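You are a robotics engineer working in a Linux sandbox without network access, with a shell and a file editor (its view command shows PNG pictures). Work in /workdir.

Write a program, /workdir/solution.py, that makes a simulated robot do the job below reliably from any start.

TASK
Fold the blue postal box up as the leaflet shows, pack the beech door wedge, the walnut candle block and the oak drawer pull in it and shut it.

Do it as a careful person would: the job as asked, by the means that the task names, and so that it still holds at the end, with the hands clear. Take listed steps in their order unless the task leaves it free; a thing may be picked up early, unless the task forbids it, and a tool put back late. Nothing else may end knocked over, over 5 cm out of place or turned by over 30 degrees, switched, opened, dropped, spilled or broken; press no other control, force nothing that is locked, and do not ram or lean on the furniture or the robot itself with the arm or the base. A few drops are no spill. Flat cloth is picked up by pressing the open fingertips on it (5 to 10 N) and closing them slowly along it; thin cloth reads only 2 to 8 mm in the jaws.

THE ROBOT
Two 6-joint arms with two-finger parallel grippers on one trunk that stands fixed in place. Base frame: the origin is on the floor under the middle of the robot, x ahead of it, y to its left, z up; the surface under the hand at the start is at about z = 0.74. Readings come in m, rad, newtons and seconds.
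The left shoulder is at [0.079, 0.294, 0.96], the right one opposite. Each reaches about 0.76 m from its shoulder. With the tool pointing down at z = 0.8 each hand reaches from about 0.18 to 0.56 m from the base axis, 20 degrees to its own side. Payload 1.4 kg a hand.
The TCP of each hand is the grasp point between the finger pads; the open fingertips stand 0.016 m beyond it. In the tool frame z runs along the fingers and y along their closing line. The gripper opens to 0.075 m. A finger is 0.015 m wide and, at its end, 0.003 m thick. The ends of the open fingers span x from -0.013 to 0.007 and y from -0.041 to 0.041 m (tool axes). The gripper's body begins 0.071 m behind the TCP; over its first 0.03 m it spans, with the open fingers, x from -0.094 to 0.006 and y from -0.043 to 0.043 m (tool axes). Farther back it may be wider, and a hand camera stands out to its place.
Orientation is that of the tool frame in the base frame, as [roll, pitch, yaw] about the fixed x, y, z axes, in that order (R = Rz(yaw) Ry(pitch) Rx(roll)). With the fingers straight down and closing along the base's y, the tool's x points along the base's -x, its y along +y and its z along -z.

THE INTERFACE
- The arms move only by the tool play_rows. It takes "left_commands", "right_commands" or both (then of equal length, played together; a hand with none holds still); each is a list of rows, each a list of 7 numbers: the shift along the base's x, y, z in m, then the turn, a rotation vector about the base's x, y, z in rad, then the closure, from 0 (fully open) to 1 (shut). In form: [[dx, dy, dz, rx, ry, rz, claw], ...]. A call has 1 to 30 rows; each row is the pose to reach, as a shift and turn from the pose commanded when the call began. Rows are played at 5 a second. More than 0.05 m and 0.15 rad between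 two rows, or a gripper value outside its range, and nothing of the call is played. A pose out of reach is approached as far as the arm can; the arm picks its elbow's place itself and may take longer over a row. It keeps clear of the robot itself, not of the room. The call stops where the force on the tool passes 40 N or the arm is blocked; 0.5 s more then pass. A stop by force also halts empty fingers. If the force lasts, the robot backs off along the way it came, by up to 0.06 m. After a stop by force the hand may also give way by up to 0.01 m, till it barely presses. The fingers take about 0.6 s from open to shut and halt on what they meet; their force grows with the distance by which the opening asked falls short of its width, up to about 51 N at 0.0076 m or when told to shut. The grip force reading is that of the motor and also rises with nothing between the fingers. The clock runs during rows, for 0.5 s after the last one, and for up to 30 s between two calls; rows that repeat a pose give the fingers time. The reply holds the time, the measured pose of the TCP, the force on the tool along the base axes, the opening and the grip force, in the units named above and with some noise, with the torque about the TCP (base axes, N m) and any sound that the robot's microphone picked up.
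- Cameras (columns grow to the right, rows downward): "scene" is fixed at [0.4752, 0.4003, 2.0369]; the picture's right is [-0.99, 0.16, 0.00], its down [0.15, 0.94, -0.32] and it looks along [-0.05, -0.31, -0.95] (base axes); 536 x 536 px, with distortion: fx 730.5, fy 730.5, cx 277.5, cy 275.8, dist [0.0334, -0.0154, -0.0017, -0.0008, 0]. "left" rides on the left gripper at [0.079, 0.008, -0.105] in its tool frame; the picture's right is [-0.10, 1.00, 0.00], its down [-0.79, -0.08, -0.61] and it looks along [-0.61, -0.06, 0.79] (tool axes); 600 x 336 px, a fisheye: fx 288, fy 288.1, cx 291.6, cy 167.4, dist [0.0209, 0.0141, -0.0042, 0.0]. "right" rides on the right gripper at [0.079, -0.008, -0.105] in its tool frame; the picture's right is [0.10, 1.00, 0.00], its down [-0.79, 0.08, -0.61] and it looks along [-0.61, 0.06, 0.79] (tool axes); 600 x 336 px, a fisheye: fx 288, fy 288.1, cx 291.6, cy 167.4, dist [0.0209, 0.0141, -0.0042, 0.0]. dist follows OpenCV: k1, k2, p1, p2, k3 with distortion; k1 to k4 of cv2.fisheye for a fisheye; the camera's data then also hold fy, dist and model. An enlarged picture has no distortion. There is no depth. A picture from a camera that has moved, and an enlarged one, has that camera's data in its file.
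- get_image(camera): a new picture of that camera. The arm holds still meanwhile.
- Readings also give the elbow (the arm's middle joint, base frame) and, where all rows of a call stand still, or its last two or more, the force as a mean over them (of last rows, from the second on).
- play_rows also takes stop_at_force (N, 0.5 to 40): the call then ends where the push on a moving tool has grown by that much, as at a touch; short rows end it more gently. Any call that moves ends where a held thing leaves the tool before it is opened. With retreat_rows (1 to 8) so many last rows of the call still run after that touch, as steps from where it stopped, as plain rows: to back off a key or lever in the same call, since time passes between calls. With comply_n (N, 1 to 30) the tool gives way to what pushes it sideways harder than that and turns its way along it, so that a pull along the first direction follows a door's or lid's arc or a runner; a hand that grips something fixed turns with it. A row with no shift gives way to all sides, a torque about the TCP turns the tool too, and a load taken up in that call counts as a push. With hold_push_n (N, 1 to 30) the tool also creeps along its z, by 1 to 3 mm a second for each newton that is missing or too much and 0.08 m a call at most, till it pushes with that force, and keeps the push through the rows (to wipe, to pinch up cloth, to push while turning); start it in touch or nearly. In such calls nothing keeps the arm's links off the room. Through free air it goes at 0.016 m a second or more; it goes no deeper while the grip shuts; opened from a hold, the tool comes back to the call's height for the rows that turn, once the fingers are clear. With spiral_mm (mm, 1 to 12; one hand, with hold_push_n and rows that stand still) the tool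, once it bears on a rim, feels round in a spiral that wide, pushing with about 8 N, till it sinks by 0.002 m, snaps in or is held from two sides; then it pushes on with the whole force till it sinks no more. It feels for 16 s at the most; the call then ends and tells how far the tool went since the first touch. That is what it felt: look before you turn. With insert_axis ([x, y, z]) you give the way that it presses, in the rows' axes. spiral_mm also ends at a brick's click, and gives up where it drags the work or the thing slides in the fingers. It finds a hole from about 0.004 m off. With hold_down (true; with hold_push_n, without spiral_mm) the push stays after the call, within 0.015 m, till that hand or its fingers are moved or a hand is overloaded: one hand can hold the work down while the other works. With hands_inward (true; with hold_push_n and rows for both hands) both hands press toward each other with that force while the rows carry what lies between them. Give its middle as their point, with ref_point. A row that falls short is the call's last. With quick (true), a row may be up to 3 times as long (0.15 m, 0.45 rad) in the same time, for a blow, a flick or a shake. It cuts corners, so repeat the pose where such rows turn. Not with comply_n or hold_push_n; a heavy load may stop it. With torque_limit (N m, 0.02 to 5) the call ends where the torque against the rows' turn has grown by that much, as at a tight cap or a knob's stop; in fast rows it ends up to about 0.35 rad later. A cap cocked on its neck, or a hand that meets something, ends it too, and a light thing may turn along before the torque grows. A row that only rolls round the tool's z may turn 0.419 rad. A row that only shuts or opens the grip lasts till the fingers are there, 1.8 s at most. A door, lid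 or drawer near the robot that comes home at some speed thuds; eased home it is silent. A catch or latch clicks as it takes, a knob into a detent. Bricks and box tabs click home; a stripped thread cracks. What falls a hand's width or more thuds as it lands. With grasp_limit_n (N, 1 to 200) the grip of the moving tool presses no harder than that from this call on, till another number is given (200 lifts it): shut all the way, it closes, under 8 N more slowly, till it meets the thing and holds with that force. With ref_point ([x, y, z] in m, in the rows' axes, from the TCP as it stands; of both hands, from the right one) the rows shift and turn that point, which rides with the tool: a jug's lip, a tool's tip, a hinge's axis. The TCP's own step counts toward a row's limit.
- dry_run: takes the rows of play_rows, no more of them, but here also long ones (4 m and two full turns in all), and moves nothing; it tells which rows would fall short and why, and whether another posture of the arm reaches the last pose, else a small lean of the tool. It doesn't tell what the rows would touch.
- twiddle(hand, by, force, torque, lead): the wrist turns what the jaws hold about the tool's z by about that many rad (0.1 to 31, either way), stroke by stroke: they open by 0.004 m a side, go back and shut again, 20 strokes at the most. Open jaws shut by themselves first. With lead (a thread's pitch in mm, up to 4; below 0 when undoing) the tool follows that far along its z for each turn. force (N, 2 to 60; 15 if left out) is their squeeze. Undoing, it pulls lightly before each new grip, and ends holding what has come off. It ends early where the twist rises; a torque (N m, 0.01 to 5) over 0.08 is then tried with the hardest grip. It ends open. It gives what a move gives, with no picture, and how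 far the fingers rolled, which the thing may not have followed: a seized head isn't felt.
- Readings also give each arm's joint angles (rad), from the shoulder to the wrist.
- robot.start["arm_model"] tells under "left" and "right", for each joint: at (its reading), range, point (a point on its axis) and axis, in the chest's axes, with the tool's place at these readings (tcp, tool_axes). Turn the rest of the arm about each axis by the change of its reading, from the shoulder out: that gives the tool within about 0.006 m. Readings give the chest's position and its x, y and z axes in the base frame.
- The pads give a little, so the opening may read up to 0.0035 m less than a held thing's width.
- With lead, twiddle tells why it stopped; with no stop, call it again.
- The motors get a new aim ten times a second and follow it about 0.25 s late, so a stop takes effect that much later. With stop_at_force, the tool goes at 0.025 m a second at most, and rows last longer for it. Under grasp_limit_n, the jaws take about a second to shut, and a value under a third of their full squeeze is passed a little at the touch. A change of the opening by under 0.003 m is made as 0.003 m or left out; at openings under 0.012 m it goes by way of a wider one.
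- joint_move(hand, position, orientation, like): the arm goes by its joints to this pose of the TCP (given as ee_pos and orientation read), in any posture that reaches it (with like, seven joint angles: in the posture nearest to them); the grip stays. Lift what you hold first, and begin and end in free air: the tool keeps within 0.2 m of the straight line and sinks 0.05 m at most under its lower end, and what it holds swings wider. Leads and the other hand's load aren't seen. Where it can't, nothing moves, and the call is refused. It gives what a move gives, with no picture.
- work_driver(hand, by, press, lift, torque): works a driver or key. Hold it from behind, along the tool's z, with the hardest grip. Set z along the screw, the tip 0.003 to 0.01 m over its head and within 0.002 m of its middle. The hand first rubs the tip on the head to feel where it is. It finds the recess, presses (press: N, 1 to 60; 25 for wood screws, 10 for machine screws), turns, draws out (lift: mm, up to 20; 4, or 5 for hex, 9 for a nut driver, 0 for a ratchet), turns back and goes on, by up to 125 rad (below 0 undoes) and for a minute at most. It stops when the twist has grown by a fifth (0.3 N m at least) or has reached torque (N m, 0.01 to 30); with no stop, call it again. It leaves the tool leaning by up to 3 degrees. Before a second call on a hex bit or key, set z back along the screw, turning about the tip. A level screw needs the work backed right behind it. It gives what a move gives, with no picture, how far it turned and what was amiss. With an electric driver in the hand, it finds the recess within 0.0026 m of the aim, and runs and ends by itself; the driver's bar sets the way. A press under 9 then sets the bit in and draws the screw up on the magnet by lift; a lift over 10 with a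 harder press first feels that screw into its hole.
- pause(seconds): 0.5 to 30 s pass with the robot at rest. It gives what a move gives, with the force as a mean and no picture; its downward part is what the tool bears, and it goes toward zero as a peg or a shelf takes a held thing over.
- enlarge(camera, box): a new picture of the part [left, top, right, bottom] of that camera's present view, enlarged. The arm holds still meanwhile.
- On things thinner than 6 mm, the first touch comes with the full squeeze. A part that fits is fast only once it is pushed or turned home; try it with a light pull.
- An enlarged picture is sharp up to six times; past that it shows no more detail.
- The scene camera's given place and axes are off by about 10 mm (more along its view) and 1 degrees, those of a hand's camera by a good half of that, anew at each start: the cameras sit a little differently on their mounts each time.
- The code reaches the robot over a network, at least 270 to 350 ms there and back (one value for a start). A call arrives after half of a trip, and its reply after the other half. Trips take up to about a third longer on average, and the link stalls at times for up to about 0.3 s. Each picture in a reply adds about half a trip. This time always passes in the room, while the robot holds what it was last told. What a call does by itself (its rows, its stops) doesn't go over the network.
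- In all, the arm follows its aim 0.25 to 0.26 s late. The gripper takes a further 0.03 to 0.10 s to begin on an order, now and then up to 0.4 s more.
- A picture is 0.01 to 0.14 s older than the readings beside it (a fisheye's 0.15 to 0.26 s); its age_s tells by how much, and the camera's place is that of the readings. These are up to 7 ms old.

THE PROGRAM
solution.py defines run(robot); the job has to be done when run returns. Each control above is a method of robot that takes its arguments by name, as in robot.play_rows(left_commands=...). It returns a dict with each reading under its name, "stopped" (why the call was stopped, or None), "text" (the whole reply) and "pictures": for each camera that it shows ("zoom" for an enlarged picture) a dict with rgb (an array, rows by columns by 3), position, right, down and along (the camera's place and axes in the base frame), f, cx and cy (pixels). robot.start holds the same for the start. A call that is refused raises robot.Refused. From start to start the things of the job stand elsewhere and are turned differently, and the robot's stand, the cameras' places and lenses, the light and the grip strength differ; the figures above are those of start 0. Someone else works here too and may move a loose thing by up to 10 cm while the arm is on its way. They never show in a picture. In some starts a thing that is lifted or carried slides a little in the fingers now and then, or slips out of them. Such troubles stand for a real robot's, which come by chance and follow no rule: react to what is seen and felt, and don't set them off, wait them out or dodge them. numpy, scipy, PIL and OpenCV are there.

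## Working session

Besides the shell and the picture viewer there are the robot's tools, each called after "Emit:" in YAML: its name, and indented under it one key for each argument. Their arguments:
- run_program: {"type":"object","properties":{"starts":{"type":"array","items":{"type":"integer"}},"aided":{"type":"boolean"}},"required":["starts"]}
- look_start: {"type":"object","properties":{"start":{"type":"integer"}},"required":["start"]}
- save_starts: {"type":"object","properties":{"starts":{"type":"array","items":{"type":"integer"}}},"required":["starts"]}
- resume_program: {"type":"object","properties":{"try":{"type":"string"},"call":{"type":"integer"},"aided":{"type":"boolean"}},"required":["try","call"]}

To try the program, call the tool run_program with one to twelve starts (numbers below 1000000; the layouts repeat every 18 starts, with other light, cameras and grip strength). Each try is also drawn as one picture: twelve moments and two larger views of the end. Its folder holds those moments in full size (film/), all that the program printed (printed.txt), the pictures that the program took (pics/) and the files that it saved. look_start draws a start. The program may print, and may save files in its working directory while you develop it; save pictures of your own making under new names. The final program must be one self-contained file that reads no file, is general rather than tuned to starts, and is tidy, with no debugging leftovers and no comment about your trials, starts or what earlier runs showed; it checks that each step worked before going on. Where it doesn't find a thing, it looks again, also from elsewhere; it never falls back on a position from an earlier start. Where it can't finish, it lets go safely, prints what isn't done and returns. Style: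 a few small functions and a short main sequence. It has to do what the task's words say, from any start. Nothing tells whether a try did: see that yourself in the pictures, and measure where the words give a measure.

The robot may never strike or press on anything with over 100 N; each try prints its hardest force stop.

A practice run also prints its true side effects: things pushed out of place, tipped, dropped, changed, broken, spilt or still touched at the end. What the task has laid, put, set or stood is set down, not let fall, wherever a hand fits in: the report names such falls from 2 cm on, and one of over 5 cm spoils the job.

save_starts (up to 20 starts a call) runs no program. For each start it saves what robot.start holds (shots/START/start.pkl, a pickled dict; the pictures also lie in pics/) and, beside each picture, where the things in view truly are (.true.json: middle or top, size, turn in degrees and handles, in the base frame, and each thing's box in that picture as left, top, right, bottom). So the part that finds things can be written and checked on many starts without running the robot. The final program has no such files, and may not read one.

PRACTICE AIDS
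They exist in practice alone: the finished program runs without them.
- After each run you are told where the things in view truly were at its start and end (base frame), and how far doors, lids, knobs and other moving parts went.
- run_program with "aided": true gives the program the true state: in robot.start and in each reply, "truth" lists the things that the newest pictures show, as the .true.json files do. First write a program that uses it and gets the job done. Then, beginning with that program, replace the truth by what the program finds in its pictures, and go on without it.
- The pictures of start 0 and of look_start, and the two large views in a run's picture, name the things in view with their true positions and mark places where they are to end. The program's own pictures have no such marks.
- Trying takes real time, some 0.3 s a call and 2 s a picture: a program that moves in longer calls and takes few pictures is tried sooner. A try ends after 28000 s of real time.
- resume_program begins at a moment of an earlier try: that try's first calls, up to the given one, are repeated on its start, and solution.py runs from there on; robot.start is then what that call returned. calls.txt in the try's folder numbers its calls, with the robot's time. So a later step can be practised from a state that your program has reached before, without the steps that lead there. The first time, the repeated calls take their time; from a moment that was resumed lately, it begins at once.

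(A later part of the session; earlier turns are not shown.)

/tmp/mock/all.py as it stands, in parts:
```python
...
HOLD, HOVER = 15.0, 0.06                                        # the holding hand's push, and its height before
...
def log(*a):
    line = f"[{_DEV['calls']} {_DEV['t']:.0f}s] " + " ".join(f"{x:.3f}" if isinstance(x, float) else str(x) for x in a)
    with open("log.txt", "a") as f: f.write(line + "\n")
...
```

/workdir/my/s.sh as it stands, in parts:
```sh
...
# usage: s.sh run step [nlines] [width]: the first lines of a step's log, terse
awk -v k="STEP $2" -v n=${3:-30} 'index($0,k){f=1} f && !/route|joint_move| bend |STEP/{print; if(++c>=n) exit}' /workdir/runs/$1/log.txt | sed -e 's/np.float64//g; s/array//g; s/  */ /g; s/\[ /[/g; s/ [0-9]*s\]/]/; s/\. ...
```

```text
truly, parts that move: blue postal box back wall turns from 90 (shut) to 0 (open) degrees: -0 at the start, -0.7 to 1.4 on the way, -0 at the end; blue postal box lid turns from 90 (shut) to 0 (open) degrees: 0 at the start, -0.3 to 0.2 on the way, 0 at the end; blue postal box right back ear turns from 90 (shut) to 0 (open) degrees: 0 at the start, -0.2 to 156.6 on the way, 84.8 at the end; blue postal box right lid wing turns from 90 (shut) to 0 (open) degrees: 0 at the start, 0 to 0.2 on the way, 0.2 at the end; blue postal box left back ear turns from 90 (shut) to 0 (open) degrees: 0 at the start, -8.1 to 142.7 on the way, 82.4 at the end; blue postal box left lid wing turns from 90 (shut) to 0 (open) degrees: 0 at the start, 0 to 1 on the way, 0.9 at the end; blue postal box lid flap turns from 90 (shut) to 0 (open) degrees: 0 at the start, 0 to 0.1 on the way, 0.1 at the end; blue postal box right side turns from 90 (shut) to 0 (open) degrees: 0 at the start, 0 to 133.7 on the way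, 79.7 at the end

start 4: the program ran to its end; ended at 789 s after 355 calls; force stops 1, the hardest at 40 N; side effects: none; picture: runs/062_start4/film.png
truly, at the start (base frame, m): blue postal box middle [0.365, 0.217, 0.741], turned -168.0 degrees; beech door wedge middle [0.561, 0.518, 0.754], turned -9.0 degrees; blue postal box inside top [0.365, 0.215, 0.743], turned -168.0 degrees; walnut candle block middle [0.432, 0.48, 0.754], turned -143.0 degrees; oak drawer pull middle [0.32, 0.482, 0.754], turned -32.0 degrees; blue postal box right back ear middle [0.278, 0.088, 0.741], turned to 0.0 degrees (shut 90.0, open 0.0); blue postal box right lid wing middle [0.311, -0.013, 0.741], turned to 0.0 degrees (shut 90.0, open 0.0); blue postal box lid middle [0.41, 0.012, 0.741], turned to 0.0 degrees (shut 90.0, open 0.0); blue postal box back wall middle [0.388, 0.112, 0.741], turned to -0.0 degrees (shut 90.0, open 0.0); blue postal box right side middle [0.255, 0.193, 0.741], turned to -0.0 degrees (shut 90.0, open 0.0); blue postal box lid flap middle [0.43, -0.083, 0.741], turned to 0.0 degrees (shut 90.0, open 0.0); blue postal box inner wall middle [0.33, 0.377, 0.741], turned to -0.0 degrees (shut 90.0, open 0.0); blue postal box left lid wing middle [0.51, 0.031, 0.741], turned to 0.0 degrees (shut 90.0, open 0.0); blue postal box left back ear middle [0.497, 0.136, 0.741], turned to 0.0 degrees (shut 90.0, open 0.0); blue postal box right front ear middle [0.233, 0.298, 0.741], turned to -0.0 degrees (shut 90.0, open 0.0); blue postal box wall top middle [0.336, 0.35, 0.741], turned to -0.0 degrees (shut 90.0, open 0.0)
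truly, at the end (base frame, m): blue postal box middle [0.415, 0.017, 0.742], turned 170.0 degrees; beech door wedge middle [0.561, 0.518, 0.754], turned -9.0 degrees; blue postal box inside top [0.415, 0.015, 0.743], turned 170.0 degrees; walnut candle block middle [0.432, 0.48, 0.754], turned -143.0 degrees; oak drawer pull middle [0.32, 0.482, 0.754], turned -32.0 degrees; blue postal box inner wall middle [0.432, 0.113, 0.805], turned to 73.9 degrees (shut 90.0, open 0.0); blue postal box wall top middle [0.435, 0.13, 0.785], turned to 11.6 degrees (shut 90.0, open 0.0); blue postal box back wall middle [0.396, -0.089, 0.742], turned to -0.0 degrees (shut 90.0, open 0.0); blue postal box front wall middle [0.432, 0.113, 0.762], turned to 52.1 degrees (shut 90.0, open 0.0); blue postal box right back ear middle [0.339, -0.05, 0.772], turned to 89.0 degrees (shut 90.0, open 0.0); blue postal box left back ear middle [0.462, -0.071, 0.771], turned to 89.8 degrees (shut 90.0, open 0.0); blue postal box right front ear middle [0.368, 0.109, 0.772], turned to 82.0 degrees (shut 90.0, open 0.0); blue postal box left front ear middle [0.489, 0.083, 0.771], turned to 91.3 degrees (shut 90.0, open 0.0); blue postal box lid middle [0.378, -0.189, 0.741], turned to 0.0 degrees (shut 90.0, open 0.0); blue postal box right side middle [0.325, 0.033, 0.767], turned to 79.8 degrees (shut 90.0, open 0.0); blue postal box left side middle [0.504, 0.001, 0.767], turned to 81.5 degrees (shut 90.0, open 0.0)
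truly, parts that move: blue postal box right back ear turns from 90 (shut) to 0 (open) degrees: 0 at the start, -4.2 to 157.5 on the way, 89 at the end; blue postal box right lid wing turns from 90 (shut) to 0 (open) degrees: 0 at the start, 0 to 0.1 on the way, 0.1 at the end; blue postal box lid turns from 90 (shut) to 0 (open) degrees: 0 at the start, -0.5 to 1.4 on the way, 0 at the end; blue postal box back wall turns from 90 (shut) to 0 (open) degrees: -0 at the start, -0.7 to 2.4 on the way, -0 at the end; blue postal box right side turns from 90 (shut) to 0 (open) degrees: -0 at the start, -0 to 136.6 on the way, 79.8 at the end; blue postal box lid flap turns from 90 (shut) to 0 (open) degrees: 0 at the start, 0 to 0 on the way, -0 at the end; blue postal box inner wall turns from 90 (shut) to 0 (open) degrees: -0 at the start, -1.4 to 123.9 on the way, 73.9 at the end; blue postal box left lid wing turns from 90 (shut) to 0 (open) degrees: 0 at the start, 0 to 0.7 on the way, 0.6 at the end

start 5: the program ran to its end; ended at 705 s after 327 calls; force stops 2, the hardest at 40 N; side effects: none; picture: runs/062_start5/film.png
truly, at the start (base frame, m): blue postal box middle [0.333, 0.193, 0.741], turned 178.0 degrees; beech door wedge middle [0.522, 0.565, 0.754], turned 56.0 degrees; blue postal box inside top [0.333, 0.191, 0.743], turned 178.0 degrees; walnut candle block middle [0.455, 0.424, 0.754], turned -74.0 degrees; oak drawer pull middle [0.282, 0.48, 0.754], turned -125.0 degrees; blue postal box right lid wing middle [0.226, -0.017, 0.741], turned to 0.0 degrees (shut 90.0, open 0.0); blue postal box lid middle [0.327, -0.017, 0.741], turned to 0.0 degrees (shut 90.0, open 0.0); blue postal box inner wall middle [0.338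, 0.357, 0.741], turned to -0.0 degrees (shut 90.0, open 0.0); blue postal box right back ear middle [0.218, 0.089, 0.741], turned to 0.0 degrees (shut 90.0, open 0.0); blue postal box back wall middle [0.33, 0.085, 0.741], turned to -0.0 degrees (shut 90.0, open 0.0); blue postal box right front ear middle [0.224, 0.303, 0.741], turned to -0.0 degrees (shut 90.0, open 0.0); blue postal box wall top middle [0.337, 0.329, 0.741], turned to -0.0 degrees (shut 90.0, open 0.0); blue postal box front wall middle [0.336, 0.3, 0.741], turned to -0.0 degrees (shut 90.0, open 0.0); blue postal box lid flap middle [0.325, -0.114, 0.741], turned to 0.0 degrees (shut 90.0, open 0.0); blue postal box left lid wing middle [0.429, -0.023, 0.741], turned to 0.0 degrees (shut 90.0, open 0.0); blue postal box right side middle [0.221, 0.196, 0.741], turned to -0.0 degrees (shut 90.0, open 0.0)
truly, at the end (base frame, m): blue postal box middle [0.444, 0.034, 0.742], turned 168.0 degrees; beech door wedge middle [0.522, 0.565, 0.754], turned 56.0 degrees; blue postal box inside top [0.444, 0.032, 0.743], turned 168.0 degrees; walnut candle block middle [0.455, 0.424, 0.754], turned -74.0 degrees; oak drawer pull middle [0.282, 0.48, 0.754], turned -125.0 degrees; blue postal box inner wall middle [0.462, 0.12, 0.796], turned to 70.6 degrees (shut 90.0, open 0.0); blue postal box wall top middle [0.467, 0.144, 0.786], turned to 40.0 degrees (shut 90.0, open 0.0); blue postal box back wall middle [0.423, -0.071, 0.742], turned to -0.0 degrees (shut 90.0, open 0.0); blue postal box right back ear middle [0.368, -0.031, 0.77], turned to 88.6 degrees (shut 90.0, open 0.0); blue postal box front wall middle [0.464, 0.129, 0.762], turned to 52.5 degrees (shut 90.0, open 0.0); blue postal box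 left back ear middle [0.489, -0.055, 0.77], turned to 90.0 degrees (shut 90.0, open 0.0); blue postal box right front ear middle [0.401, 0.126, 0.77], turned to 82.7 degrees (shut 90.0, open 0.0); blue postal box left front ear middle [0.52, 0.099, 0.771], turned to 87.9 degrees (shut 90.0, open 0.0); blue postal box lid middle [0.402, -0.171, 0.741], turned to 0.0 degrees (shut 90.0, open 0.0); blue postal box right side middle [0.356, 0.052, 0.767], turned to 82.8 degrees (shut 90.0, open 0.0); blue postal box left side middle [0.532, 0.015, 0.767], turned to 82.6 degrees (shut 90.0, open 0.0)
truly, parts that move: blue postal box right lid wing turns from 90 (shut) to 0 (open) degrees: 0 at the start, 0 to 0.1 on the way, 0.1 at the end; blue postal box lid turns from 90 (shut) to 0 (open) degrees: 0 at the start, -0.2 to 0.2 on the way, 0 at the end; blue postal box inner wall turns from 90 (shut) to 0 (open) degrees: -0 at the start, -1.4 to 121.2 on the way, 70.6 at the end; blue postal box right back ear turns from 90 (shut) to 0 (open) degrees: 0 at the start, -8.1 to 156.3 on the way, 88.6 at the end; blue postal box back wall turns from 90 (shut) to 0 (open) degrees: -0 at the start, -1 to 1.5 on the way, -0 at the end; blue postal box right front ear turns from 90 (shut) to 0 (open) degrees: -0 at the start, -8.1 to 142.4 on the way, 82.7 at the end; blue postal box wall top turns from 90 (shut) to 0 (open) degrees: -0 at the start, -0.9 to 72.2 on the way, 40 at the end; blue postal box front wall turns from 90 (shut) to 0 (open) degrees: -0 at the start, -0.3 to 94.6 on the way, 52.5 at the end

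start 7: the program ran to its end; ended at 744 s after 331 calls; force stops 1, the hardest at 40 N; side effects: post box is still touched; picture: runs/062_start7/film.png
truly, at the start (base frame, m): blue postal box middle [0.405, -0.182, 0.741], turned 156.0 degrees; beech door wedge middle [0.664, -0.032, 0.754], turned -19.0 degrees; blue postal box inside top [0.404, -0.184, 0.743], turned 156.0 degrees; walnut candle block middle [0.533, 0.073, 0.754], turned -71.0 degrees; oak drawer pull middle [0.362, 0.104, 0.754], turned -23.0 degrees; blue postal box back wall middle [0.361, -0.28, 0.741], turned to -0.0 degrees (shut 90.0, open 0.0); blue postal box right back ear middle [0.259, -0.234, 0.741], turned to 0.0 degrees (shut 90.0, open 0.0); blue postal box right side middle [0.303, -0.136, 0.741], turned to -0.0 degrees (shut 90.0, open 0.0); blue postal box lid middle [0.319, -0.373, 0.741], turned to -0.0 degrees (shut 90.0, open 0.0); blue postal box right lid wing middle [0.225, -0.334, 0.741], turned to 0.0 degrees (shut 90.0, open 0.0); blue postal box left back ear middle [0.463, -0.326, 0.741], turned to 0.0 degrees (shut 90.0, open 0.0); blue postal box left side middle [0.507, -0.229, 0.741], turned to -0.0 degrees (shut 90.0, open 0.0); blue postal box front wall middle [0.449, -0.085, 0.741], turned to -0.0 degrees (shut 90.0, open 0.0); blue postal box right front ear middle [0.347, -0.038, 0.741], turned to -0.0 degrees (shut 90.0, open 0.0); blue postal box left lid wing middle [0.41, -0.418, 0.741], turned to 0.0 degrees (shut 90.0, open 0.0); blue postal box wall top middle [0.461, -0.058, 0.741], turned to -0.0 degrees (shut 90.0, open 0.0)
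truly, at the end (base frame, m): blue postal box middle [0.461, -0.181, 0.741], turned -178.0 degrees; beech door wedge middle [0.664, -0.032, 0.754], turned -19.0 degrees; blue postal box inside top [0.462, -0.182, 0.743], turned -178.0 degrees; walnut candle block middle [0.533, 0.073, 0.754], turned -71.0 degrees; oak drawer pull middle [0.362, 0.104, 0.754], turned -23.0 degrees; blue postal box inner wall middle [0.457, -0.016, 0.743], turned to -1.5 degrees (shut 90.0, open 0.0); blue postal box right back ear middle [0.402, -0.26, 0.771], turned to 91.3 degrees (shut 90.0, open 0.0); blue postal box back wall middle [0.465, -0.288, 0.742], turned to 0.3 degrees (shut 90.0, open 0.0); blue postal box wall top middle [0.457, -0.044, 0.742], turned to 2.7 degrees (shut 90.0, open 0.0); blue postal box left back ear middle [0.526, -0.256, 0.771], turned to 91.1 degrees (shut 90.0, open 0.0); blue postal box right side middle [0.371, -0.183, 0.767], turned to 81.8 degrees (shut 90.0, open 0.0); blue postal box front wall middle [0.458, -0.073, 0.742], turned to 0.1 degrees (shut 90.0, open 0.0); blue postal box right front ear middle [0.398, -0.105, 0.771], turned to 90.7 degrees (shut 90.0, open 0.0); blue postal box left side middle [0.552, -0.178, 0.767], turned to 80.3 degrees (shut 90.0, open 0.0); blue postal box left front ear middle [0.521, -0.1, 0.772], turned to 88.8 degrees (shut 90.0, open 0.0); blue postal box lid middle [0.468, -0.39, 0.742], turned to -0.3 degrees (shut 90.0, open 0.0)
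truly, parts that move: blue postal box back wall turns from 90 (shut) to 0 (open) degrees: -0 at the start, -1.3 to 1 on the way, 0.3 at the end; blue postal box right back ear turns from 90 (shut) to 0 (open) degrees: 0 at the start, -6.7 to 157.7 on the way, 91.3 at the end; blue postal box right side turns from 90 (shut) to 0 (open) degrees: -0 at the start, -0 to 137.9 on the way, 81.8 at the end; blue postal box lid turns from 90 (shut) to 0 (open) degrees: -0 at the start, -0.5 to 0.2 on the way, -0.3 at the end; blue postal box right lid wing turns from 90 (shut) to 0 (open) degrees: 0 at the start, 0 to 0.1 on the way, 0.1 at the end; blue postal box left back ear turns from 90 (shut) to 0 (open) degrees: 0 at the start, -3.2 to 157.4 on the way, 91.1 at the end; blue postal box left side turns from 90 (shut) to 0 (open) degrees: -0 at the start, -0 to 136.1 on the way, 80.3 at the end; blue postal box front wall turns from 90 (shut) to 0 (open) degrees: -0 at the start, -2 to 1 on the way, 0.1 at the end

start 8: the program ran to its end; ended at 803 s after 350 calls; force stops 1, the hardest at 40 N; side effects: candle block on the floor; picture: runs/062_start8/film.png
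truly, at the start (base frame, m): blue postal box middle [0.375, -0.195, 0.741], turned 119.0 degrees; beech door wedge middle [0.622, -0.089, 0.754], turned -160.0 degrees; blue postal box inside top [0.374, -0.195, 0.743], turned 119.0 degrees; walnut candle block middle [0.384, 0.106, 0.754], turned -102.0 degrees; oak drawer pull middle [0.486, 0.163, 0.754], turned 137.0 degrees; blue postal box back wall middle [0.281, -0.246, 0.741], turned to -0.0 degrees (shut 90.0, open 0.0); blue postal box right front ear middle [0.415, -0.045, 0.741], turned to -0.0 degrees (shut 90.0, open 0.0); blue postal box right side middle [0.321, -0.096, 0.741], turned to 0.0 degrees (shut 90.0, open 0.0); blue postal box left side middle [0.429, -0.293, 0.741], turned to 0.0 degrees (shut 90.0, open 0.0); blue postal box right back ear middle [0.227, -0.148, 0.741], turned to 0.0 degrees (shut 90.0, open 0.0); blue postal box left back ear middle [0.336, -0.344, 0.741], turned to 0.0 degrees (shut 90.0, open 0.0); blue postal box lid middle [0.192, -0.296, 0.741], turned to 0.0 degrees (shut 90.0, open 0.0); blue postal box front wall middle [0.469, -0.143, 0.741], turned to -0.0 degrees (shut 90.0, open 0.0); blue postal box wall top middle [0.494, -0.129, 0.741], turned to -0.0 degrees (shut 90.0, open 0.0); blue postal box right lid wing middle [0.14, -0.208, 0.741], turned to 0.0 degrees (shut 90.0, open 0.0); blue postal box left lid wing middle [0.238, -0.386, 0.741], turned to 0.0 degrees (shut 90.0, open 0.0)
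truly, at the end (base frame, m): blue postal box middle [0.445, -0.092, 0.741], turned 154.0 degrees; beech door wedge middle [0.623, -0.088, 0.754], turned -160.0 degrees; blue postal box inside top [0.444, -0.094, 0.743], turned 154.0 degrees; oak drawer pull middle [0.486, 0.163, 0.754], turned 137.0 degrees; blue postal box inner wall middle [0.484, -0.011, 0.798], turned to 72.0 degrees (shut 90.0, open 0.0); blue postal box wall top middle [0.494, 0.01, 0.785], turned to 35.1 degrees (shut 90.0, open 0.0); blue postal box back wall middle [0.397, -0.188, 0.741], turned to -0.0 degrees (shut 90.0, open 0.0); blue postal box right back ear middle [0.353, -0.139, 0.77], turned to 81.7 degrees (shut 90.0, open 0.0); blue postal box left back ear middle [0.464, -0.193, 0.77], turned to 82.7 degrees (shut 90.0, open 0.0); blue postal box front wall middle [0.488, -0.005, 0.762], turned to 52.0 degrees (shut 90.0, open 0.0); blue postal box right front ear middle [0.426, 0.008, 0.771], turned to 83.3 degrees (shut 90.0, open 0.0); blue postal box left front ear middle [0.535, -0.045, 0.77], turned to 82.0 degrees (shut 90.0, open 0.0); blue postal box lid middle [0.353, -0.28, 0.741], turned to 0.0 degrees (shut 90.0, open 0.0); blue postal box right side middle [0.364, -0.053, 0.767], turned to 82.7 degrees (shut 90.0, open 0.0); blue postal box right lid wing middle [0.26, -0.238, 0.742], turned to 0.3 degrees (shut 90.0, open 0.0); blue postal box left side middle [0.525, -0.132, 0.767], turned to 83.1 degrees (shut 90.0, open 0.0)
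truly, parts that move: blue postal box back wall turns from 90 (shut) to 0 (open) degrees: -0 at the start, -1.6 to 2 on the way, -0 at the end; blue postal box right front ear turns from 90 (shut) to 0 (open) degrees: -0 at the start, -7.7 to 143.4 on the way, 83.3 at the end; blue postal box right side turns from 90 (shut) to 0 (open) degrees: 0 at the start, 0 to 138.3 on the way, 82.7 at the end; blue postal box left side turns from 90 (shut) to 0 (open) degrees: 0 at the start, 0 to 139.1 on the way, 83.1 at the end; blue postal box right back ear turns from 90 (shut) to 0 (open) degrees: 0 at the start, -7.7 to 143.4 on the way, 81.7 at the end; blue postal box left back ear turns from 90 (shut) to 0 (open) degrees: 0 at the start, -9.3 to 142.9 on the way, 82.7 at the end; blue postal box lid turns from 90 (shut) to 0 (open) degrees: 0 at the start, -0.2 to 1 on the way, 0 at the end; blue postal box front wall turns from 90 (shut) to 0 (open) degrees: -0 at the start, -0.4 to 92.1 on the way, 52 at the end

start 9: the program ran to its end; ended at 813 s after 387 calls; force stops 2, the hardest at 40 N; side effects: none; picture: runs/062_start9/film.png
truly, at the start (base frame, m): blue postal box middle [0.363, -0.183, 0.741], turned -146.0 degrees; beech door wedge middle [0.443, 0.173, 0.754], turned 166.0 degrees; blue postal box inside top [0.364, -0.185, 0.743], turned -146.0 degrees; walnut candle block middle [0.563, -0.005, 0.754], turned -55.0 degrees; oak drawer pull middle [0.343, 0.07, 0.754], turned -169.0 degrees; blue postal box right side middle [0.271, -0.247, 0.741], turned to -0.0 degrees (shut 90.0, open 0.0); blue postal box back wall middle [0.424, -0.272, 0.741], turned to -0.0 degrees (shut 90.0, open 0.0); blue postal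 box front wall middle [0.303, -0.095, 0.741], turned to -0.0 degrees (shut 90.0, open 0.0); blue postal box right back ear middle [0.331, -0.335, 0.741], turned to 0.0 degrees (shut 90.0, open 0.0); blue postal box right front ear middle [0.21, -0.158, 0.741], turned to -0.0 degrees (shut 90.0, open 0.0); blue postal box left front ear middle [0.395, -0.031, 0.741], turned to -0.0 degrees (shut 90.0, open 0.0); blue postal box inner wall middle [0.27, -0.047, 0.741], turned to -0.0 degrees (shut 90.0, open 0.0); blue postal box wall top middle [0.286, -0.071, 0.741], turned to -0.0 degrees (shut 90.0, open 0.0); blue postal box left side middle [0.456, -0.12, 0.741], turned to 0.0 degrees (shut 90.0, open 0.0); blue postal box left back ear middle [0.516, -0.208, 0.741], turned to 0.0 degrees (shut 90.0, open 0.0); blue postal box lid middle [0.482, -0.356, 0.741], turned to 0.0 degrees (shut 90.0, open 0.0)
truly, at the end (base frame, m): blue postal box middle [0.404, -0.09, 0.741], turned 179.0 degrees; beech door wedge middle [0.443, 0.173, 0.754], turned 166.0 degrees; blue postal box inside top [0.404, -0.091, 0.743], turned 179.0 degrees; walnut candle block middle [0.563, -0.005, 0.754], turned -55.0 degrees; oak drawer pull middle [0.342, 0.074, 0.754], turned -161.0 degrees; blue postal box inner wall middle [0.406, 0.001, 0.798], turned to 72.9 degrees (shut 90.0, open 0.0); blue postal box wall top middle [0.406, 0.024, 0.785], turned to 31.7 degrees (shut 90.0, open 0.0); blue postal box back wall middle [0.402, -0.197, 0.741], turned to -0.0 degrees (shut 90.0, open 0.0); blue postal box right back ear middle [0.341, -0.167, 0.771], turned to 88.9 degrees (shut 90.0, open 0.0); blue postal box front wall middle [0.406, 0.008, 0.762], turned to 52.1 degrees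 (shut 90.0, open 0.0); blue postal box left back ear middle [0.464, -0.168, 0.77], turned to 92.1 degrees (shut 90.0, open 0.0); blue postal box right front ear middle [0.345, -0.007, 0.771], turned to 83.2 degrees (shut 90.0, open 0.0); blue postal box left front ear middle [0.466, -0.012, 0.77], turned to 87.9 degrees (shut 90.0, open 0.0); blue postal box lid middle [0.4, -0.299, 0.741], turned to 0.0 degrees (shut 90.0, open 0.0); blue postal box right side middle [0.314, -0.088, 0.767], turned to 82.4 degrees (shut 90.0, open 0.0); blue postal box right lid wing middle [0.298, -0.3, 0.742], turned to 0.1 degrees (shut 90.0, open 0.0)
truly, parts that move: blue postal box right side turns from 90 (shut) to 0 (open) degrees: -0 at the start, -0 to 137.9 on the way, 82.4 at the end; blue postal box back wall turns from 90 (shut) to 0 (open) degrees: -0 at the start, -1.3 to 1.9 on the way, -0 at the end; blue postal box front wall turns from 90 (shut) to 0 (open) degrees: -0 at the start, -1.5 to 91.8 on the way, 52.1 at the end; blue postal box right back ear turns from 90 (shut) to 0 (open) degrees: 0 at the start, -6.8 to 157.8 on the way, 88.9 at the end; blue postal box right front ear turns from 90 (shut) to 0 (open) degrees: -0 at the start, -6.8 to 143.2 on the way, 83.2 at the end; blue postal box left front ear turns from 90 (shut) to 0 (open) degrees: -0 at the start, -10.1 to 151.3 on the way, 87.9 at the end; blue postal box inner wall turns from 90 (shut) to 0 (open) degrees: -0 at the start, -1.7 to 123.5 on the way, 72.9 at the end; blue postal box wall top turns from 90 (shut) to 0 (open) degrees: -0 at the start, -0.2 to 59.6 on the way, 31.7 at the end

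start 11: the program ran to its end; ended at 755 s after 327 calls; force stops 4, the hardest at 40 N; side effects: none; picture: runs/062_start11/film.png
truly, at the start (base frame, m): blue postal box middle [0.445, -0.078, 0.741], turned 125.0 degrees; beech door wedge middle [0.728, 0.017, 0.754], turned 66.0 degrees; blue postal box inside top [0.444, -0.079, 0.743], turned 125.0 degrees; walnut candle block middle [0.68, 0.112, 0.754], turned 52.0 degrees; oak drawer pull middle [0.784, 0.237, 0.754], turned 160.0 degrees; blue postal box back wall middle [0.357, -0.139, 0.741], turned to -0.0 degrees (shut 90.0, open 0.0); blue postal box right back ear middle [0.294, -0.046, 0.741], turned to 0.0 degrees (shut 90.0, open 0.0); blue postal box right lid wing middle [0.213, -0.115, 0.741], turned to 0.0 degrees (shut 90.0, open 0.0); blue postal box lid middle [0.273, -0.197, 0.741], turned to 0.0 degrees (shut 90.0, open 0.0); blue postal box right side middle [0.382, 0.015, 0.741], turned to 0.0 degrees (shut 90.0, open 0.0); blue postal box left back ear middle [0.421, -0.231, 0.741], turned to 0.0 degrees (shut 90.0, open 0.0); blue postal box left lid wing middle [0.328, -0.282, 0.741], turned to 0.0 degrees (shut 90.0, open 0.0); blue postal box lid flap middle [0.193, -0.252, 0.741], turned to 0.0 degrees (shut 90.0, open 0.0); blue postal box left side middle [0.509, -0.17, 0.741], turned to 0.0 degrees (shut 90.0, open 0.0); blue postal box front wall middle [0.534, -0.017, 0.741], turned to -0.0 degrees (shut 90.0, open 0.0); blue postal box right front ear middle [0.47, 0.075, 0.741], turned to -0.0 degrees (shut 90.0, open 0.0)
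truly, at the end (base frame, m): blue postal box middle [0.385, -0.147, 0.742], turned 162.0 degrees; beech door wedge middle [0.728, 0.017, 0.754], turned 66.0 degrees; blue postal box inside top [0.384, -0.149, 0.743], turned 162.0 degrees; walnut candle block middle [0.68, 0.112, 0.754], turned 52.0 degrees; oak drawer pull middle [0.784, 0.237, 0.754], turned 160.0 degrees; blue postal box inner wall middle [0.412, -0.062, 0.797], turned to 72.6 degrees (shut 90.0, open 0.0); blue postal box wall top middle [0.419, -0.039, 0.785], turned to 35.6 degrees (shut 90.0, open 0.0); blue postal box lid middle [0.322, -0.347, 0.741], turned to 0.4 degrees (shut 90.0, open 0.0); blue postal box front wall middle [0.414, -0.055, 0.762], turned to 52.1 degrees (shut 90.0, open 0.0); blue postal box right front ear middle [0.351, -0.054, 0.77], turned to 88.1 degrees (shut 90.0, open 0.0); blue postal box back wall middle [0.353, -0.25, 0.742], turned to -0.5 degrees (shut 90.0, open 0.0); blue postal box left front ear middle [0.466, -0.09, 0.77], turned to 88.1 degrees (shut 90.0, open 0.0); blue postal box left back ear middle [0.418, -0.244, 0.77], turned to 82.3 degrees (shut 90.0, open 0.0); blue postal box left lid wing middle [0.418, -0.381, 0.742], turned to 0.2 degrees (shut 90.0, open 0.0); blue postal box right back ear middle [0.303, -0.203, 0.771], turned to 90.3 degrees (shut 90.0, open 0.0); blue postal box right side middle [0.3, -0.12, 0.767], turned to 83.2 degrees (shut 90.0, open 0.0)
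truly, parts that move: blue postal box back wall turns from 90 (shut) to 0 (open) degrees: -0 at the start, -1.8 to 0.7 on the way, -0.5 at the end; blue postal box right back ear turns from 90 (shut) to 0 (open) degrees: 0 at the start, -9.5 to 155.5 on the way, 90.3 at the end; blue postal box right lid wing turns from 90 (shut) to 0 (open) degrees: 0 at the start, 0 to 0.2 on the way, 0.2 at the end; blue postal box lid turns from 90 (shut) to 0 (open) degrees: 0 at the start, -0.3 to 1.4 on the way, 0.4 at the end; blue postal box right side turns from 90 (shut) to 0 (open) degrees: 0 at the start, 0 to 139.2 on the way, 83.2 at the end; blue postal box left back ear turns from 90 (shut) to 0 (open) degrees: 0 at the start, -11.7 to 142.6 on the way, 82.3 at the end; blue postal box left lid wing turns from 90 (shut) to 0 (open) degrees: 0 at the start, 0 to 0.2 on the way, 0.2 at the end; blue postal box lid flap turns from 90 (shut) to 0 (open) degrees: 0 at the start, 0 to 0.5 on the way, 0.5 at the end

start 12: the program ran to its end; ended at 736 s after 335 calls; force stops 0; side effects: none; picture: runs/062_start12/film.png
truly, at the start (base frame, m): blue postal box middle [0.518, -0.247, 0.741], turned 163.0 degrees; beech door wedge middle [0.759, -0.153, 0.754], turned 9.0 degrees; blue postal box inside top [0.518, -0.249, 0.743], turned 163.0 degrees; walnut candle block middle [0.694, -0.04, 0.754], turned -117.0 degrees; oak drawer pull middle [0.542, 0.056, 0.754], turned -92.0 degrees; blue postal box right side middle [0.411, -0.214, 0.741], turned to 0.0 degrees (shut 90.0, open 0.0); blue postal box right back ear middle [0.379, -0.316, 0.741], turned to 0.0 degrees (shut 90.0, open 0.0); blue postal box right front ear middle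 [0.443, -0.111, 0.741], turned to -0.0 degrees (shut 90.0, open 0.0); blue postal box right lid wing middle [0.358, -0.42, 0.741], turned to 0.0 degrees (shut 90.0, open 0.0); blue postal box back wall middle [0.486, -0.35, 0.741], turned to -0.0 degrees (shut 90.0, open 0.0); blue postal box front wall middle [0.55, -0.145, 0.741], turned to -0.0 degrees (shut 90.0, open 0.0); blue postal box wall top middle [0.559, -0.117, 0.741], turned to -0.0 degrees (shut 90.0, open 0.0); blue postal box lid middle [0.456, -0.447, 0.741], turned to 0.0 degrees (shut 90.0, open 0.0); blue postal box inner wall middle [0.567, -0.09, 0.741], turned to -0.0 degrees (shut 90.0, open 0.0); blue postal box left side middle [0.625, -0.281, 0.741], turned to 0.0 degrees (shut 90.0, open 0.0); blue postal box left back ear middle [0.593, -0.383, 0.741], turned to 0.0 degrees (shut 90.0, open 0.0)
truly, at the end (base frame, m): blue postal box middle [0.445, -0.123, 0.741], turned 178.0 degrees; beech door wedge middle [0.759, -0.153, 0.754], turned 9.0 degrees; blue postal box inside top [0.445, -0.125, 0.743], turned 178.0 degrees; walnut candle block middle [0.694, -0.04, 0.754], turned -117.0 degrees; oak drawer pull middle [0.585, 0.016, 0.754], turned -98.0 degrees; blue postal box inner wall middle [0.45, 0.003, 0.791], turned to 61.7 degrees (shut 90.0, open 0.0); blue postal box back wall middle [0.441, -0.231, 0.741], turned to -0.0 degrees (shut 90.0, open 0.0); blue postal box right back ear middle [0.378, -0.202, 0.772], turned to 84.1 degrees (shut 90.0, open 0.0); blue postal box left back ear middle [0.505, -0.203, 0.771], turned to 90.9 degrees (shut 90.0, open 0.0); blue postal box wall top middle [0.45, 0.007, 0.765], turned to 19.1 degrees (shut 90.0, open 0.0); blue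 postal box right front ear middle [0.385, -0.039, 0.773], turned to 82.8 degrees (shut 90.0, open 0.0); blue postal box front wall middle [0.449, -0.018, 0.752], turned to 23.9 degrees (shut 90.0, open 0.0); blue postal box left front ear middle [0.51, -0.047, 0.771], turned to 89.0 degrees (shut 90.0, open 0.0); blue postal box lid middle [0.438, -0.332, 0.741], turned to 0.0 degrees (shut 90.0, open 0.0); blue postal box right side middle [0.353, -0.12, 0.767], turned to 77.9 degrees (shut 90.0, open 0.0); blue postal box left side middle [0.536, -0.127, 0.767], turned to 81.2 degrees (shut 90.0, open 0.0)
truly, parts that move: blue postal box right side turns from 90 (shut) to 0 (open) degrees: 0 at the start, 0 to 133.2 on the way, 77.9 at the end; blue postal box right back ear turns from 90 (shut) to 0 (open) degrees: 0 at the start, -0.3 to 157.1 on the way, 84.1 at the end; blue postal box right front ear turns from 90 (shut) to 0 (open) degrees: -0 at the start, -0.2 to 143.8 on the way, 82.8 at the end; blue postal box right lid wing turns from 90 (shut) to 0 (open) degrees: 0 at the start, 0 to 0.1 on the way, 0.1 at the end; blue postal box back wall turns from 90 (shut) to 0 (open) degrees: -0 at the start, -1.4 to 0.6 on the way, -0 at the end; blue postal box front wall turns from 90 (shut) to 0 (open) degrees: -0 at the start, -2.1 to 93 on the way, 23.9 at the end; blue postal box wall top turns from 90 (shut) to 0 (open) degrees: -0 at the start, -0.6 to 54.9 on the way, 19.1 at the end; blue postal box lid turns from 90 (shut) to 0 (open) degrees: 0 at the start, -0.3 to 0.2 on the way, 0 at the end

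start 14: the program ran to its end; ended at 719 s after 316 calls; force stops 1, the hardest at 40 N; side effects: candle block on the floor; picture: runs/062_start14/film.png
truly, at the start (base frame, m): blue postal box middle [0.352, -0.131, 0.741], turned 130.0 degrees; beech door wedge middle [0.511, 0.159, 0.754], turned -44.0 degrees; blue postal box inside top [0.35, -0.132, 0.743], turned 130.0 degrees; walnut candle block middle [0.419, 0.092, 0.754], turned -6.0 degrees; oak drawer pull middle [0.583, -0.023, 0.754], turned 82.0 degrees; blue postal box left side middle [0.424, -0.217, 0.741], turned to 0.0 degrees (shut 90.0, open 0.0); blue postal box back wall middle [0.269, -0.2, 0.741], turned to -0.0 degrees (shut 90.0, open 0.0); blue postal box left back ear middle [0.342, -0.286, 0.741], turned to 0.0 degrees (shut 90.0, open 0.0); blue postal box front wall middle [0.434, -0.063, 0.741], turned to -0.0 degrees (shut 90.0, open 0.0); blue postal box right side middle [0.28, -0.045, 0.741], turned to 0.0 degrees (shut 90.0, open 0.0); blue postal box left front ear middle [0.506, -0.149, 0.741], turned to -0.0 degrees (shut 90.0, open 0.0); blue postal box wall top middle [0.456, -0.044, 0.741], turned to -0.0 degrees (shut 90.0, open 0.0); blue postal box right back ear middle [0.198, -0.114, 0.741], turned to 0.0 degrees (shut 90.0, open 0.0); blue postal box lid middle [0.191, -0.265, 0.741], turned to 0.0 degrees (shut 90.0, open 0.0); blue postal box inner wall middle [0.478, -0.026, 0.741], turned to -0.0 degrees (shut 90.0, open 0.0); blue postal box right front ear middle [0.363, 0.024, 0.741], turned to -0.0 degrees (shut 90.0, open 0.0)
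truly, at the end (base frame, m): blue postal box middle [0.341, -0.142, 0.742], turned 169.0 degrees; beech door wedge middle [0.511, 0.159, 0.754], turned -44.0 degrees; blue postal box inside top [0.34, -0.143, 0.743], turned 169.0 degrees; walnut candle block middle [0.118, 0.608, 0.014], turned 22.0 degrees; oak drawer pull middle [0.583, -0.023, 0.754], turned 82.0 degrees; blue postal box inner wall middle [0.358, -0.054, 0.797], turned to 72.0 degrees (shut 90.0, open 0.0); blue postal box wall top middle [0.362, -0.031, 0.785], turned to 36.2 degrees (shut 90.0, open 0.0); blue postal box back wall middle [0.32, -0.247, 0.742], turned to -0.0 degrees (shut 90.0, open 0.0); blue postal box front wall middle [0.359, -0.046, 0.762], turned to 52.2 degrees (shut 90.0, open 0.0); blue postal box left back ear middle [0.387, -0.229, 0.771], turned to 91.2 degrees (shut 90.0, open 0.0); blue postal box lid middle [0.301, -0.347, 0.741], turned to 0.0 degrees (shut 90.0, open 0.0); blue postal box right front ear middle [0.297, -0.053, 0.77], turned to 88.1 degrees (shut 90.0, open 0.0); blue postal box left front ear middle [0.416, -0.075, 0.771], turned to 87.4 degrees (shut 90.0, open 0.0); blue postal box right back ear middle [0.265, -0.211, 0.77], turned to 81.9 degrees (shut 90.0, open 0.0); blue postal box left lid wing middle [0.4, -0.37, 0.742], turned to 0.2 degrees (shut 90.0, open 0.0); blue postal box right side middle [0.253, -0.125, 0.767], turned to 84.0 degrees (shut 90.0, open 0.0)
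truly, parts that move: blue postal box left side turns from 90 (shut) to 0 (open) degrees: 0 at the start, 0 to 137.5 on the way, 88 at the end; blue postal box back wall turns from 90 (shut) to 0 (open) degrees: -0 at the start, -1.4 to 1.1 on the way, -0 at the end; blue postal box left back ear turns from 90 (shut) to 0 (open) degrees: 0 at the start, -5.9 to 157.3 on the way, 91.2 at the end; blue postal box front wall turns from 90 (shut) to 0 (open) degrees: -0 at the start, -0.7 to 91.3 on the way, 52.2 at the end; blue postal box right side turns from 90 (shut) to 0 (open) degrees: 0 at the start, 0 to 140.4 on the way, 84 at the end; blue postal box left front ear turns from 90 (shut) to 0 (open) degrees: -0 at the start, -5.9 to 150.7 on the way, 87.4 at the end; blue postal box wall top turns from 90 (shut) to 0 (open) degrees: -0 at the start, -0.2 to 68.2 on the way, 36.2 at the end; blue postal box right back ear turns from 90 (shut) to 0 (open) degrees: 0 at the start, -12.1 to 141.4 on the way, 81.9 at the end

start 17: the program ran to its end; ended at 778 s after 354 calls; force stops 2, the hardest at 40 N; side effects: none; picture: runs/062_start17/film.png
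truly, at the start (base frame, m): blue postal box middle [0.345, -0.17, 0.741], turned 138.0 degrees; beech door wedge middle [0.683, -0.159, 0.754], turned 18.0 degrees; blue postal box inside top [0.344, -0.171, 0.743], turned 138.0 degrees; walnut candle block middle [0.635, -0.013, 0.754], turned 158.0 degrees; oak drawer pull middle [0.592, 0.133, 0.754], turned -166.0 degrees; blue postal box right front ear middle [0.334, -0.015, 0.741], turned to -0.0 degrees (shut 90.0, open 0.0); blue postal box back wall middle [0.273, -0.25, 0.741], turned to -0.0 degrees (shut 90.0, open 0.0); blue postal box right side middle [0.262, -0.095, 0.741], turned to 0.0 degrees (shut 90.0, open 0.0); blue postal box right back ear middle [0.19, -0.174, 0.741], turned to 0.0 degrees (shut 90.0, open 0.0); blue postal box inner wall middle [0.455, -0.048, 0.741], turned to -0.0 degrees (shut 90.0, open 0.0); blue postal box wall top middle [0.436, -0.069, 0.741], turned to -0.0 degrees (shut 90.0, open 0.0); blue postal box front wall middle [0.417, -0.09, 0.741], turned to -0.0 degrees (shut 90.0, open 0.0); blue postal box left side middle [0.428, -0.245, 0.741], turned to 0.0 degrees (shut 90.0, open 0.0); blue postal box left back ear middle [0.356, -0.324, 0.741], turned to 0.0 degrees (shut 90.0, open 0.0); blue postal box lid middle [0.205, -0.325, 0.741], turned to 0.0 degrees (shut 90.0, open 0.0); blue postal box right lid wing middle [0.127, -0.26, 0.741], turned to 0.0 degrees (shut 90.0, open 0.0)
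truly, at the end (base frame, m): blue postal box middle [0.427, -0.086, 0.742], turned 179.0 degrees; beech door wedge middle [0.683, -0.159, 0.754], turned 18.0 degrees; blue postal box inside top [0.427, -0.088, 0.743], turned 179.0 degrees; walnut candle block middle [0.635, -0.013, 0.754], turned 158.0 degrees; oak drawer pull middle [0.592, 0.133, 0.754], turned -166.0 degrees; blue postal box inner wall middle [0.429, 0.004, 0.798], turned to 72.7 degrees (shut 90.0, open 0.0); blue postal box wall top middle [0.43, 0.027, 0.785], turned to 32.6 degrees (shut 90.0, open 0.0); blue postal box back wall middle [0.425, -0.194, 0.741], turned to -0.0 degrees (shut 90.0, open 0.0); blue postal box right back ear middle [0.364, -0.163, 0.771], turned to 90.0 degrees (shut 90.0, open 0.0); blue postal box front wall middle [0.429, 0.011, 0.762], turned to 52.0 degrees (shut 90.0, open 0.0); blue postal box left back ear middle [0.487, -0.166, 0.77], turned to 90.5 degrees (shut 90.0, open 0.0); blue postal box right front ear middle [0.368, -0.006, 0.771], turned to 88.1 degrees (shut 90.0, open 0.0); blue postal box left front ear middle [0.489, -0.009, 0.77], turned to 88.0 degrees (shut 90.0, open 0.0); blue postal box lid middle [0.423, -0.296, 0.741], turned to 0.0 degrees (shut 90.0, open 0.0); blue postal box right side middle [0.337, -0.084, 0.767], turned to 82.5 degrees (shut 90.0, open 0.0); blue postal box right lid wing middle [0.321, -0.297, 0.742], turned to 0.2 degrees (shut 90.0, open 0.0)
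truly, parts that move: blue postal box right front ear turns from 90 (shut) to 0 (open) degrees: -0 at the start, -7.2 to 156.4 on the way, 88.1 at the end; blue postal box back wall turns from 90 (shut) to 0 (open) degrees: -0 at the start, -1.6 to 0.6 on the way, -0 at the end; blue postal box right side turns from 90 (shut) to 0 (open) degrees: 0 at the start, 0 to 138.1 on the way, 82.5 at the end; blue postal box right back ear turns from 90 (shut) to 0 (open) degrees: 0 at the start, -7.1 to 155.2 on the way, 90 at the end; blue postal box inner wall turns from 90 (shut) to 0 (open) degrees: -0 at the start, -1.6 to 123.2 on the way, 72.7 at the end; blue postal box wall top turns from 90 (shut) to 0 (open) degrees: -0 at the start, -0.2 to 59.7 on the way, 32.6 at the end; blue postal box front wall turns from 90 (shut) to 0 (open) degrees: -0 at the start, -0.3 to 91.5 on the way, 52 at the end; blue postal box left side turns from 90 (shut) to 0 (open) degrees: 0 at the start, 0 to 139.2 on the way, 87.8 at the end
```

```bash
cd /workdir; cat > my/r.sh <<'E'
#!/bin/bash
# usage: r.sh run step [nlines] [skip] : terse log of a step
awk -v k="STEP $2" -v n=${3:-30} -v s=${4:-0} 'index($0,k){f=1} f && !/route|joint_move| bend |STEP/{if(++c>s) print; if(c>=n) exit}' /workdir/runs/$1/log.txt | sed -e 's/np.float64//g; s/array//g; s/  */ /g; s/\[ /[/g; s/ [0-9]*s\]/]/; s/\.0, 0)/)/; s/flex \[[^]]*\] \[[^]]*\] //; s/the force on the tool passed its limit at/force/; s/(the readings.*//; s/share //; s/frontE/fE/g; s/backE/bE/g; s/ [fb]E[+-]=[0-9?]*//g; s/ HOLD.*//' | cut -c1-${5:-120}
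E
chmod +x my/r.sh; for s in 2 5 9; do echo == $s; my/r.sh 062_start$s 4 20; done; grep -h "CHECKPOINT 3" runs/062_*/log.txt | sed -e 's/np.float64//g; s/ [a-z]*E[+-]=[0-9?]*//g' | cut -c1-140
```

```text
== 2
[221] plan ['front'] 0.017 left p[-0. -206. 91.] cam -0 lean 15 to -0
[224] look 0.69 0.1s moved 1 err -0.6 0.1 -0.1 | 
[226] at [3 -95 90] off [3 2 -1] F [7 -7 0] w46 front=82 rim=31 inner=6
[227] at [3 -76 79] off [3 10 -5] F [6 -9 3] w49 front=93 rim=39 inner=9
[228] at [3 -71 65] off [3 7 -1] F [6 -5 5] w49 rim=59 inner=12 side-=81
[229] at [2 -71 58] off [2 7 7] F [1 1 12] w49 front=92 rim=60 inner=22 side+=83 side-=83
[230] at [3 -69 55] off [3 9 14] F [3 2 13] w49 rim=58 inner=30 side+=84 side-=84
[231] at [3 -70 53] off [3 11 19] F [3 1 15] w49 rim=59 inner=33
[232] at [2 -70 52] off [2 12 23] F [3 1 18] w49 inner=34 side+=85 side-=85
[233] at [3 -70 50] off [3 13 25] F [3 1 20] w49 front=91 inner=37 side+=86 side-=86
[234] at [3 -71 49] off [3 12 24] F [4 -1 20] w49 inner=39
[235] at [3 -70 48] off [3 13 23] F [2 1 18] w49 inner=41 side+=87 side-=87
[236] at [3 -70 47] off [3 12 22] F [3 0 18] w49 inner=43 side-=88
[237] at [0 -80 92] off [0 2 -1] F [1 1 -4] w69 front=52 rim=43 inner=21 side+=81
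[239] look 0.58 2.0s moved 2 err -1.6 -0.9 -0.5 rim:-17 fE-:+3 | 
[242] look 0.58 0.1s moved 1 err -0.3 -1.1 -0.4 rim:-17 fE-:+3 | side-=82
[242] PRINT the inner wall's tabs don't click home
[248] look 0.78 0.1s moved 2 err -1.9 -0.7 -0.3 | 
[248] plan ['front'] 0.011 left p[-0. -154. 120.] cam -0 lean 15 to -0
[251] look 0.54 0.1s moved 1 err -2.6 -0.9 -0.4 rim:-10 inner:+16 fE+:+4 fE-:+6 | 
== 5
[214] plan ['front'] 0.013 left p[-0. -212. 84.] cam -0 lean 0 to -180
[217] look 0.69 0.1s moved 1 err -0.2 0.1 0.2 | 
[219] at [2 -104 93] off [2 3 2] F [6 -5 2] w45 front=86 rim=8 inner=6
[220] at [2 -83 84] off [2 12 -3] F [6 -6 3] w50 front=95 rim=18 inner=13
[221] at [1 -70 71] off [1 12 0] F [5 -4 5] w51 front=94 rim=45 side+=78 side-=77
[222] at [2 -69 60] off [2 12 6] F [0 0 10] w51 front=93 rim=60 inner=15 side+=81 side-=81
[223] at [2 -69 56] off [2 13 13] F [1 2 14] w51 rim=58 inner=23 side+=82 side-=82
[224] at [2 -68 53] off [2 14 19] F [1 1 17] w51 rim=54 inner=33 side+=83 side-=83
[225] at [2 -69 51] off [2 14 24] F [0 0 19] w51 front=92 inner=37 side+=84 side-=84
[226] at [2 -69 50] off [2 14 26] F [1 0 20] w51 inner=38
[227] at [2 -69 49] off [2 13 25] F [1 1 19] w51 inner=40 side+=85 side-=85
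[228] at [2 -70 48] off [2 13 24] F [-1 0 19] w51 rim=55 inner=42 side+=86 side-=86
[229] at [2 -70 47] off [2 13 24] F [0 -1 18] w51 front=91 inner=43
[230] at [-1 -81 93] off [-1 0 1] F [0 0 -3] w70 front=52 rim=30 inner=22
[233] look 0.10 3.5s moved 5 err 0.5 -1.0 -0.5 | 
[237] look 0.12 0.1s moved 1 err -0.5 -0.1 -0.5 | side+=83 side-=83
[237] PRINT the inner wall's tabs don't click home
[243] look 0.67 0.1s moved 3 err -0.9 0.6 0.0 | 
[243] plan ['front'] 0.007 left p[-0. -154. 119.] cam -0 lean 0 to -180
[246] look 0.48 0.1s moved 2 err -0.9 -0.4 -0.4 | 
== 9
[269] plan ['front'] 0.014 left p[-0. -204. 94.] cam -0 lean 30 to -0
[273] look 0.41 0.1s moved 1 err -0.1 0.9 -0.0 | 
[275] at [-1 -91 93] off [-1 3 2] F [3 -12 0] w45 front=83 rim=34 inner=5 back=1 box=(424, -150, -170.0, 1)
[276] at [2 -76 79] off [2 8 -4] F [2 -12 2] w51 front=92 rim=44 inner=8 back=0 box=(424, -150, -170)
[277] at [0 -73 69] off [0 4 4] F [3 -8 7] w51 rim=42 inner=28
[278] at [0 -73 58] off [0 3 5] F [-1 -1 10] w51 front=91 rim=38 inner=53 side+=81
[279] at [0 -74 52] off [0 2 10] F [0 1 11] w51 rim=31 inner=71
[280] at [1 -74 50] off [1 2 12] F [1 -1 11] w51 rim=32 inner=75 side+=82 side-=82
[281] at [0 -73 45] off [0 2 10] F [1 -2 10] w51 rim=33 inner=82
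[282] at [-1 -68 42] off [-1 4 19] F [5 -12 10] w30 rim=31 inner=94 side+=83 side-=83
[283] at [-1 -71 40] off [-1 4 25] F [3 2 15] w26 rim=32 inner=101 side+=84 side-=84
[285] at [-2 -78 40] off [-2 0 11] F [-2 9 1] w11 front=90 rim=44 inner=123 side+=87 side-=87
[286] at [0 -79 37] off [0 -1 24] F [6 -4 20] w10 rim=53 inner=122 side+=88 side-=88
[287] at [0 -77 5] off [0 1 -8] F [3 -1 4] w13 
[288] at [0 -79 5] off [0 -1 -8] F [2 0 2] w15 rim=54 inner=121
[289] at [-3 -81 97] off [-3 1 2] F [1 1 -4] w70 front=52 rim=27 inner=71 side+=82
[291] LOOK 0.46 2.1s moved 2 err -1.2 -0.0 0.0 front:-3 rim:+21 inner:-20 fE-:-4 | 
[295] look 0.32 0.2s moved 1 err -1.1 0.7 -0.0 | side-=83
[295] PRINT the inner wall's tabs don't click home
[301] look 0.71 0.1s moved 1 err 0.2 -0.2 -0.0 | 
[251 583s] CHECKPOINT 3 call 251 real 933 front=30 rim=24 inner=1 side+=84 side-=82 wing-=1? box=(401, 5, 71.0, 0)
[232 553s] CHECKPOINT 3 call 232 real 875 front=30 rim=18 inner=1 side+=83 side-=83 box=(384, -148, 163.0, 0)
[236 547s] CHECKPOINT 3 call 236 real 868 front=31 rim=12 inner=1 side+=78 side-=82 box=(447, -122, 177.0, 0)
[219 522s] CHECKPOINT 3 call 219 real 890 front=29 rim=17 inner=1 side+=84 side-=82 box=(338, -145, 170.0, 0)
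[246 568s] CHECKPOINT 3 call 246 real 901 front=27 rim=20 inner=1 side+=82 side-=82 wing-=1? box=(396, -152, 157.0, 0)
[221 505s] CHECKPOINT 3 call 221 real 827 front=29 rim=19 inner=1 side+=81 side-=76 box=(433, -2, -172.0, 0)
[211 474s] CHECKPOINT 3 call 211 real 776 front=30 rim=17 inner=1 side+=80 side-=83 wing-=1? box=(401, -29, -178.0, 0)
[245 579s] CHECKPOINT 3 call 245 real 914 front=32 rim=4 inner=1 side+=79 side-=81 wing-=1? box=(394, 14, -178.0, 0)
[214 484s] CHECKPOINT 3 call 214 real 793 front=33 rim=3 inner=1 side+=79 side-=79 box=(356, 28, -180.0, 0)
[247 590s] CHECKPOINT 3 call 247 real 992 front=30 rim=17 inner=1 side+=82 side-=80 box=(445, -92, 154.0, 0)
[269 581s] CHECKPOINT 3 call 269 real 977 front=29 rim=22 inner=1 side+=80 side-=81 box=(423, -150, -170.0, 0)
```

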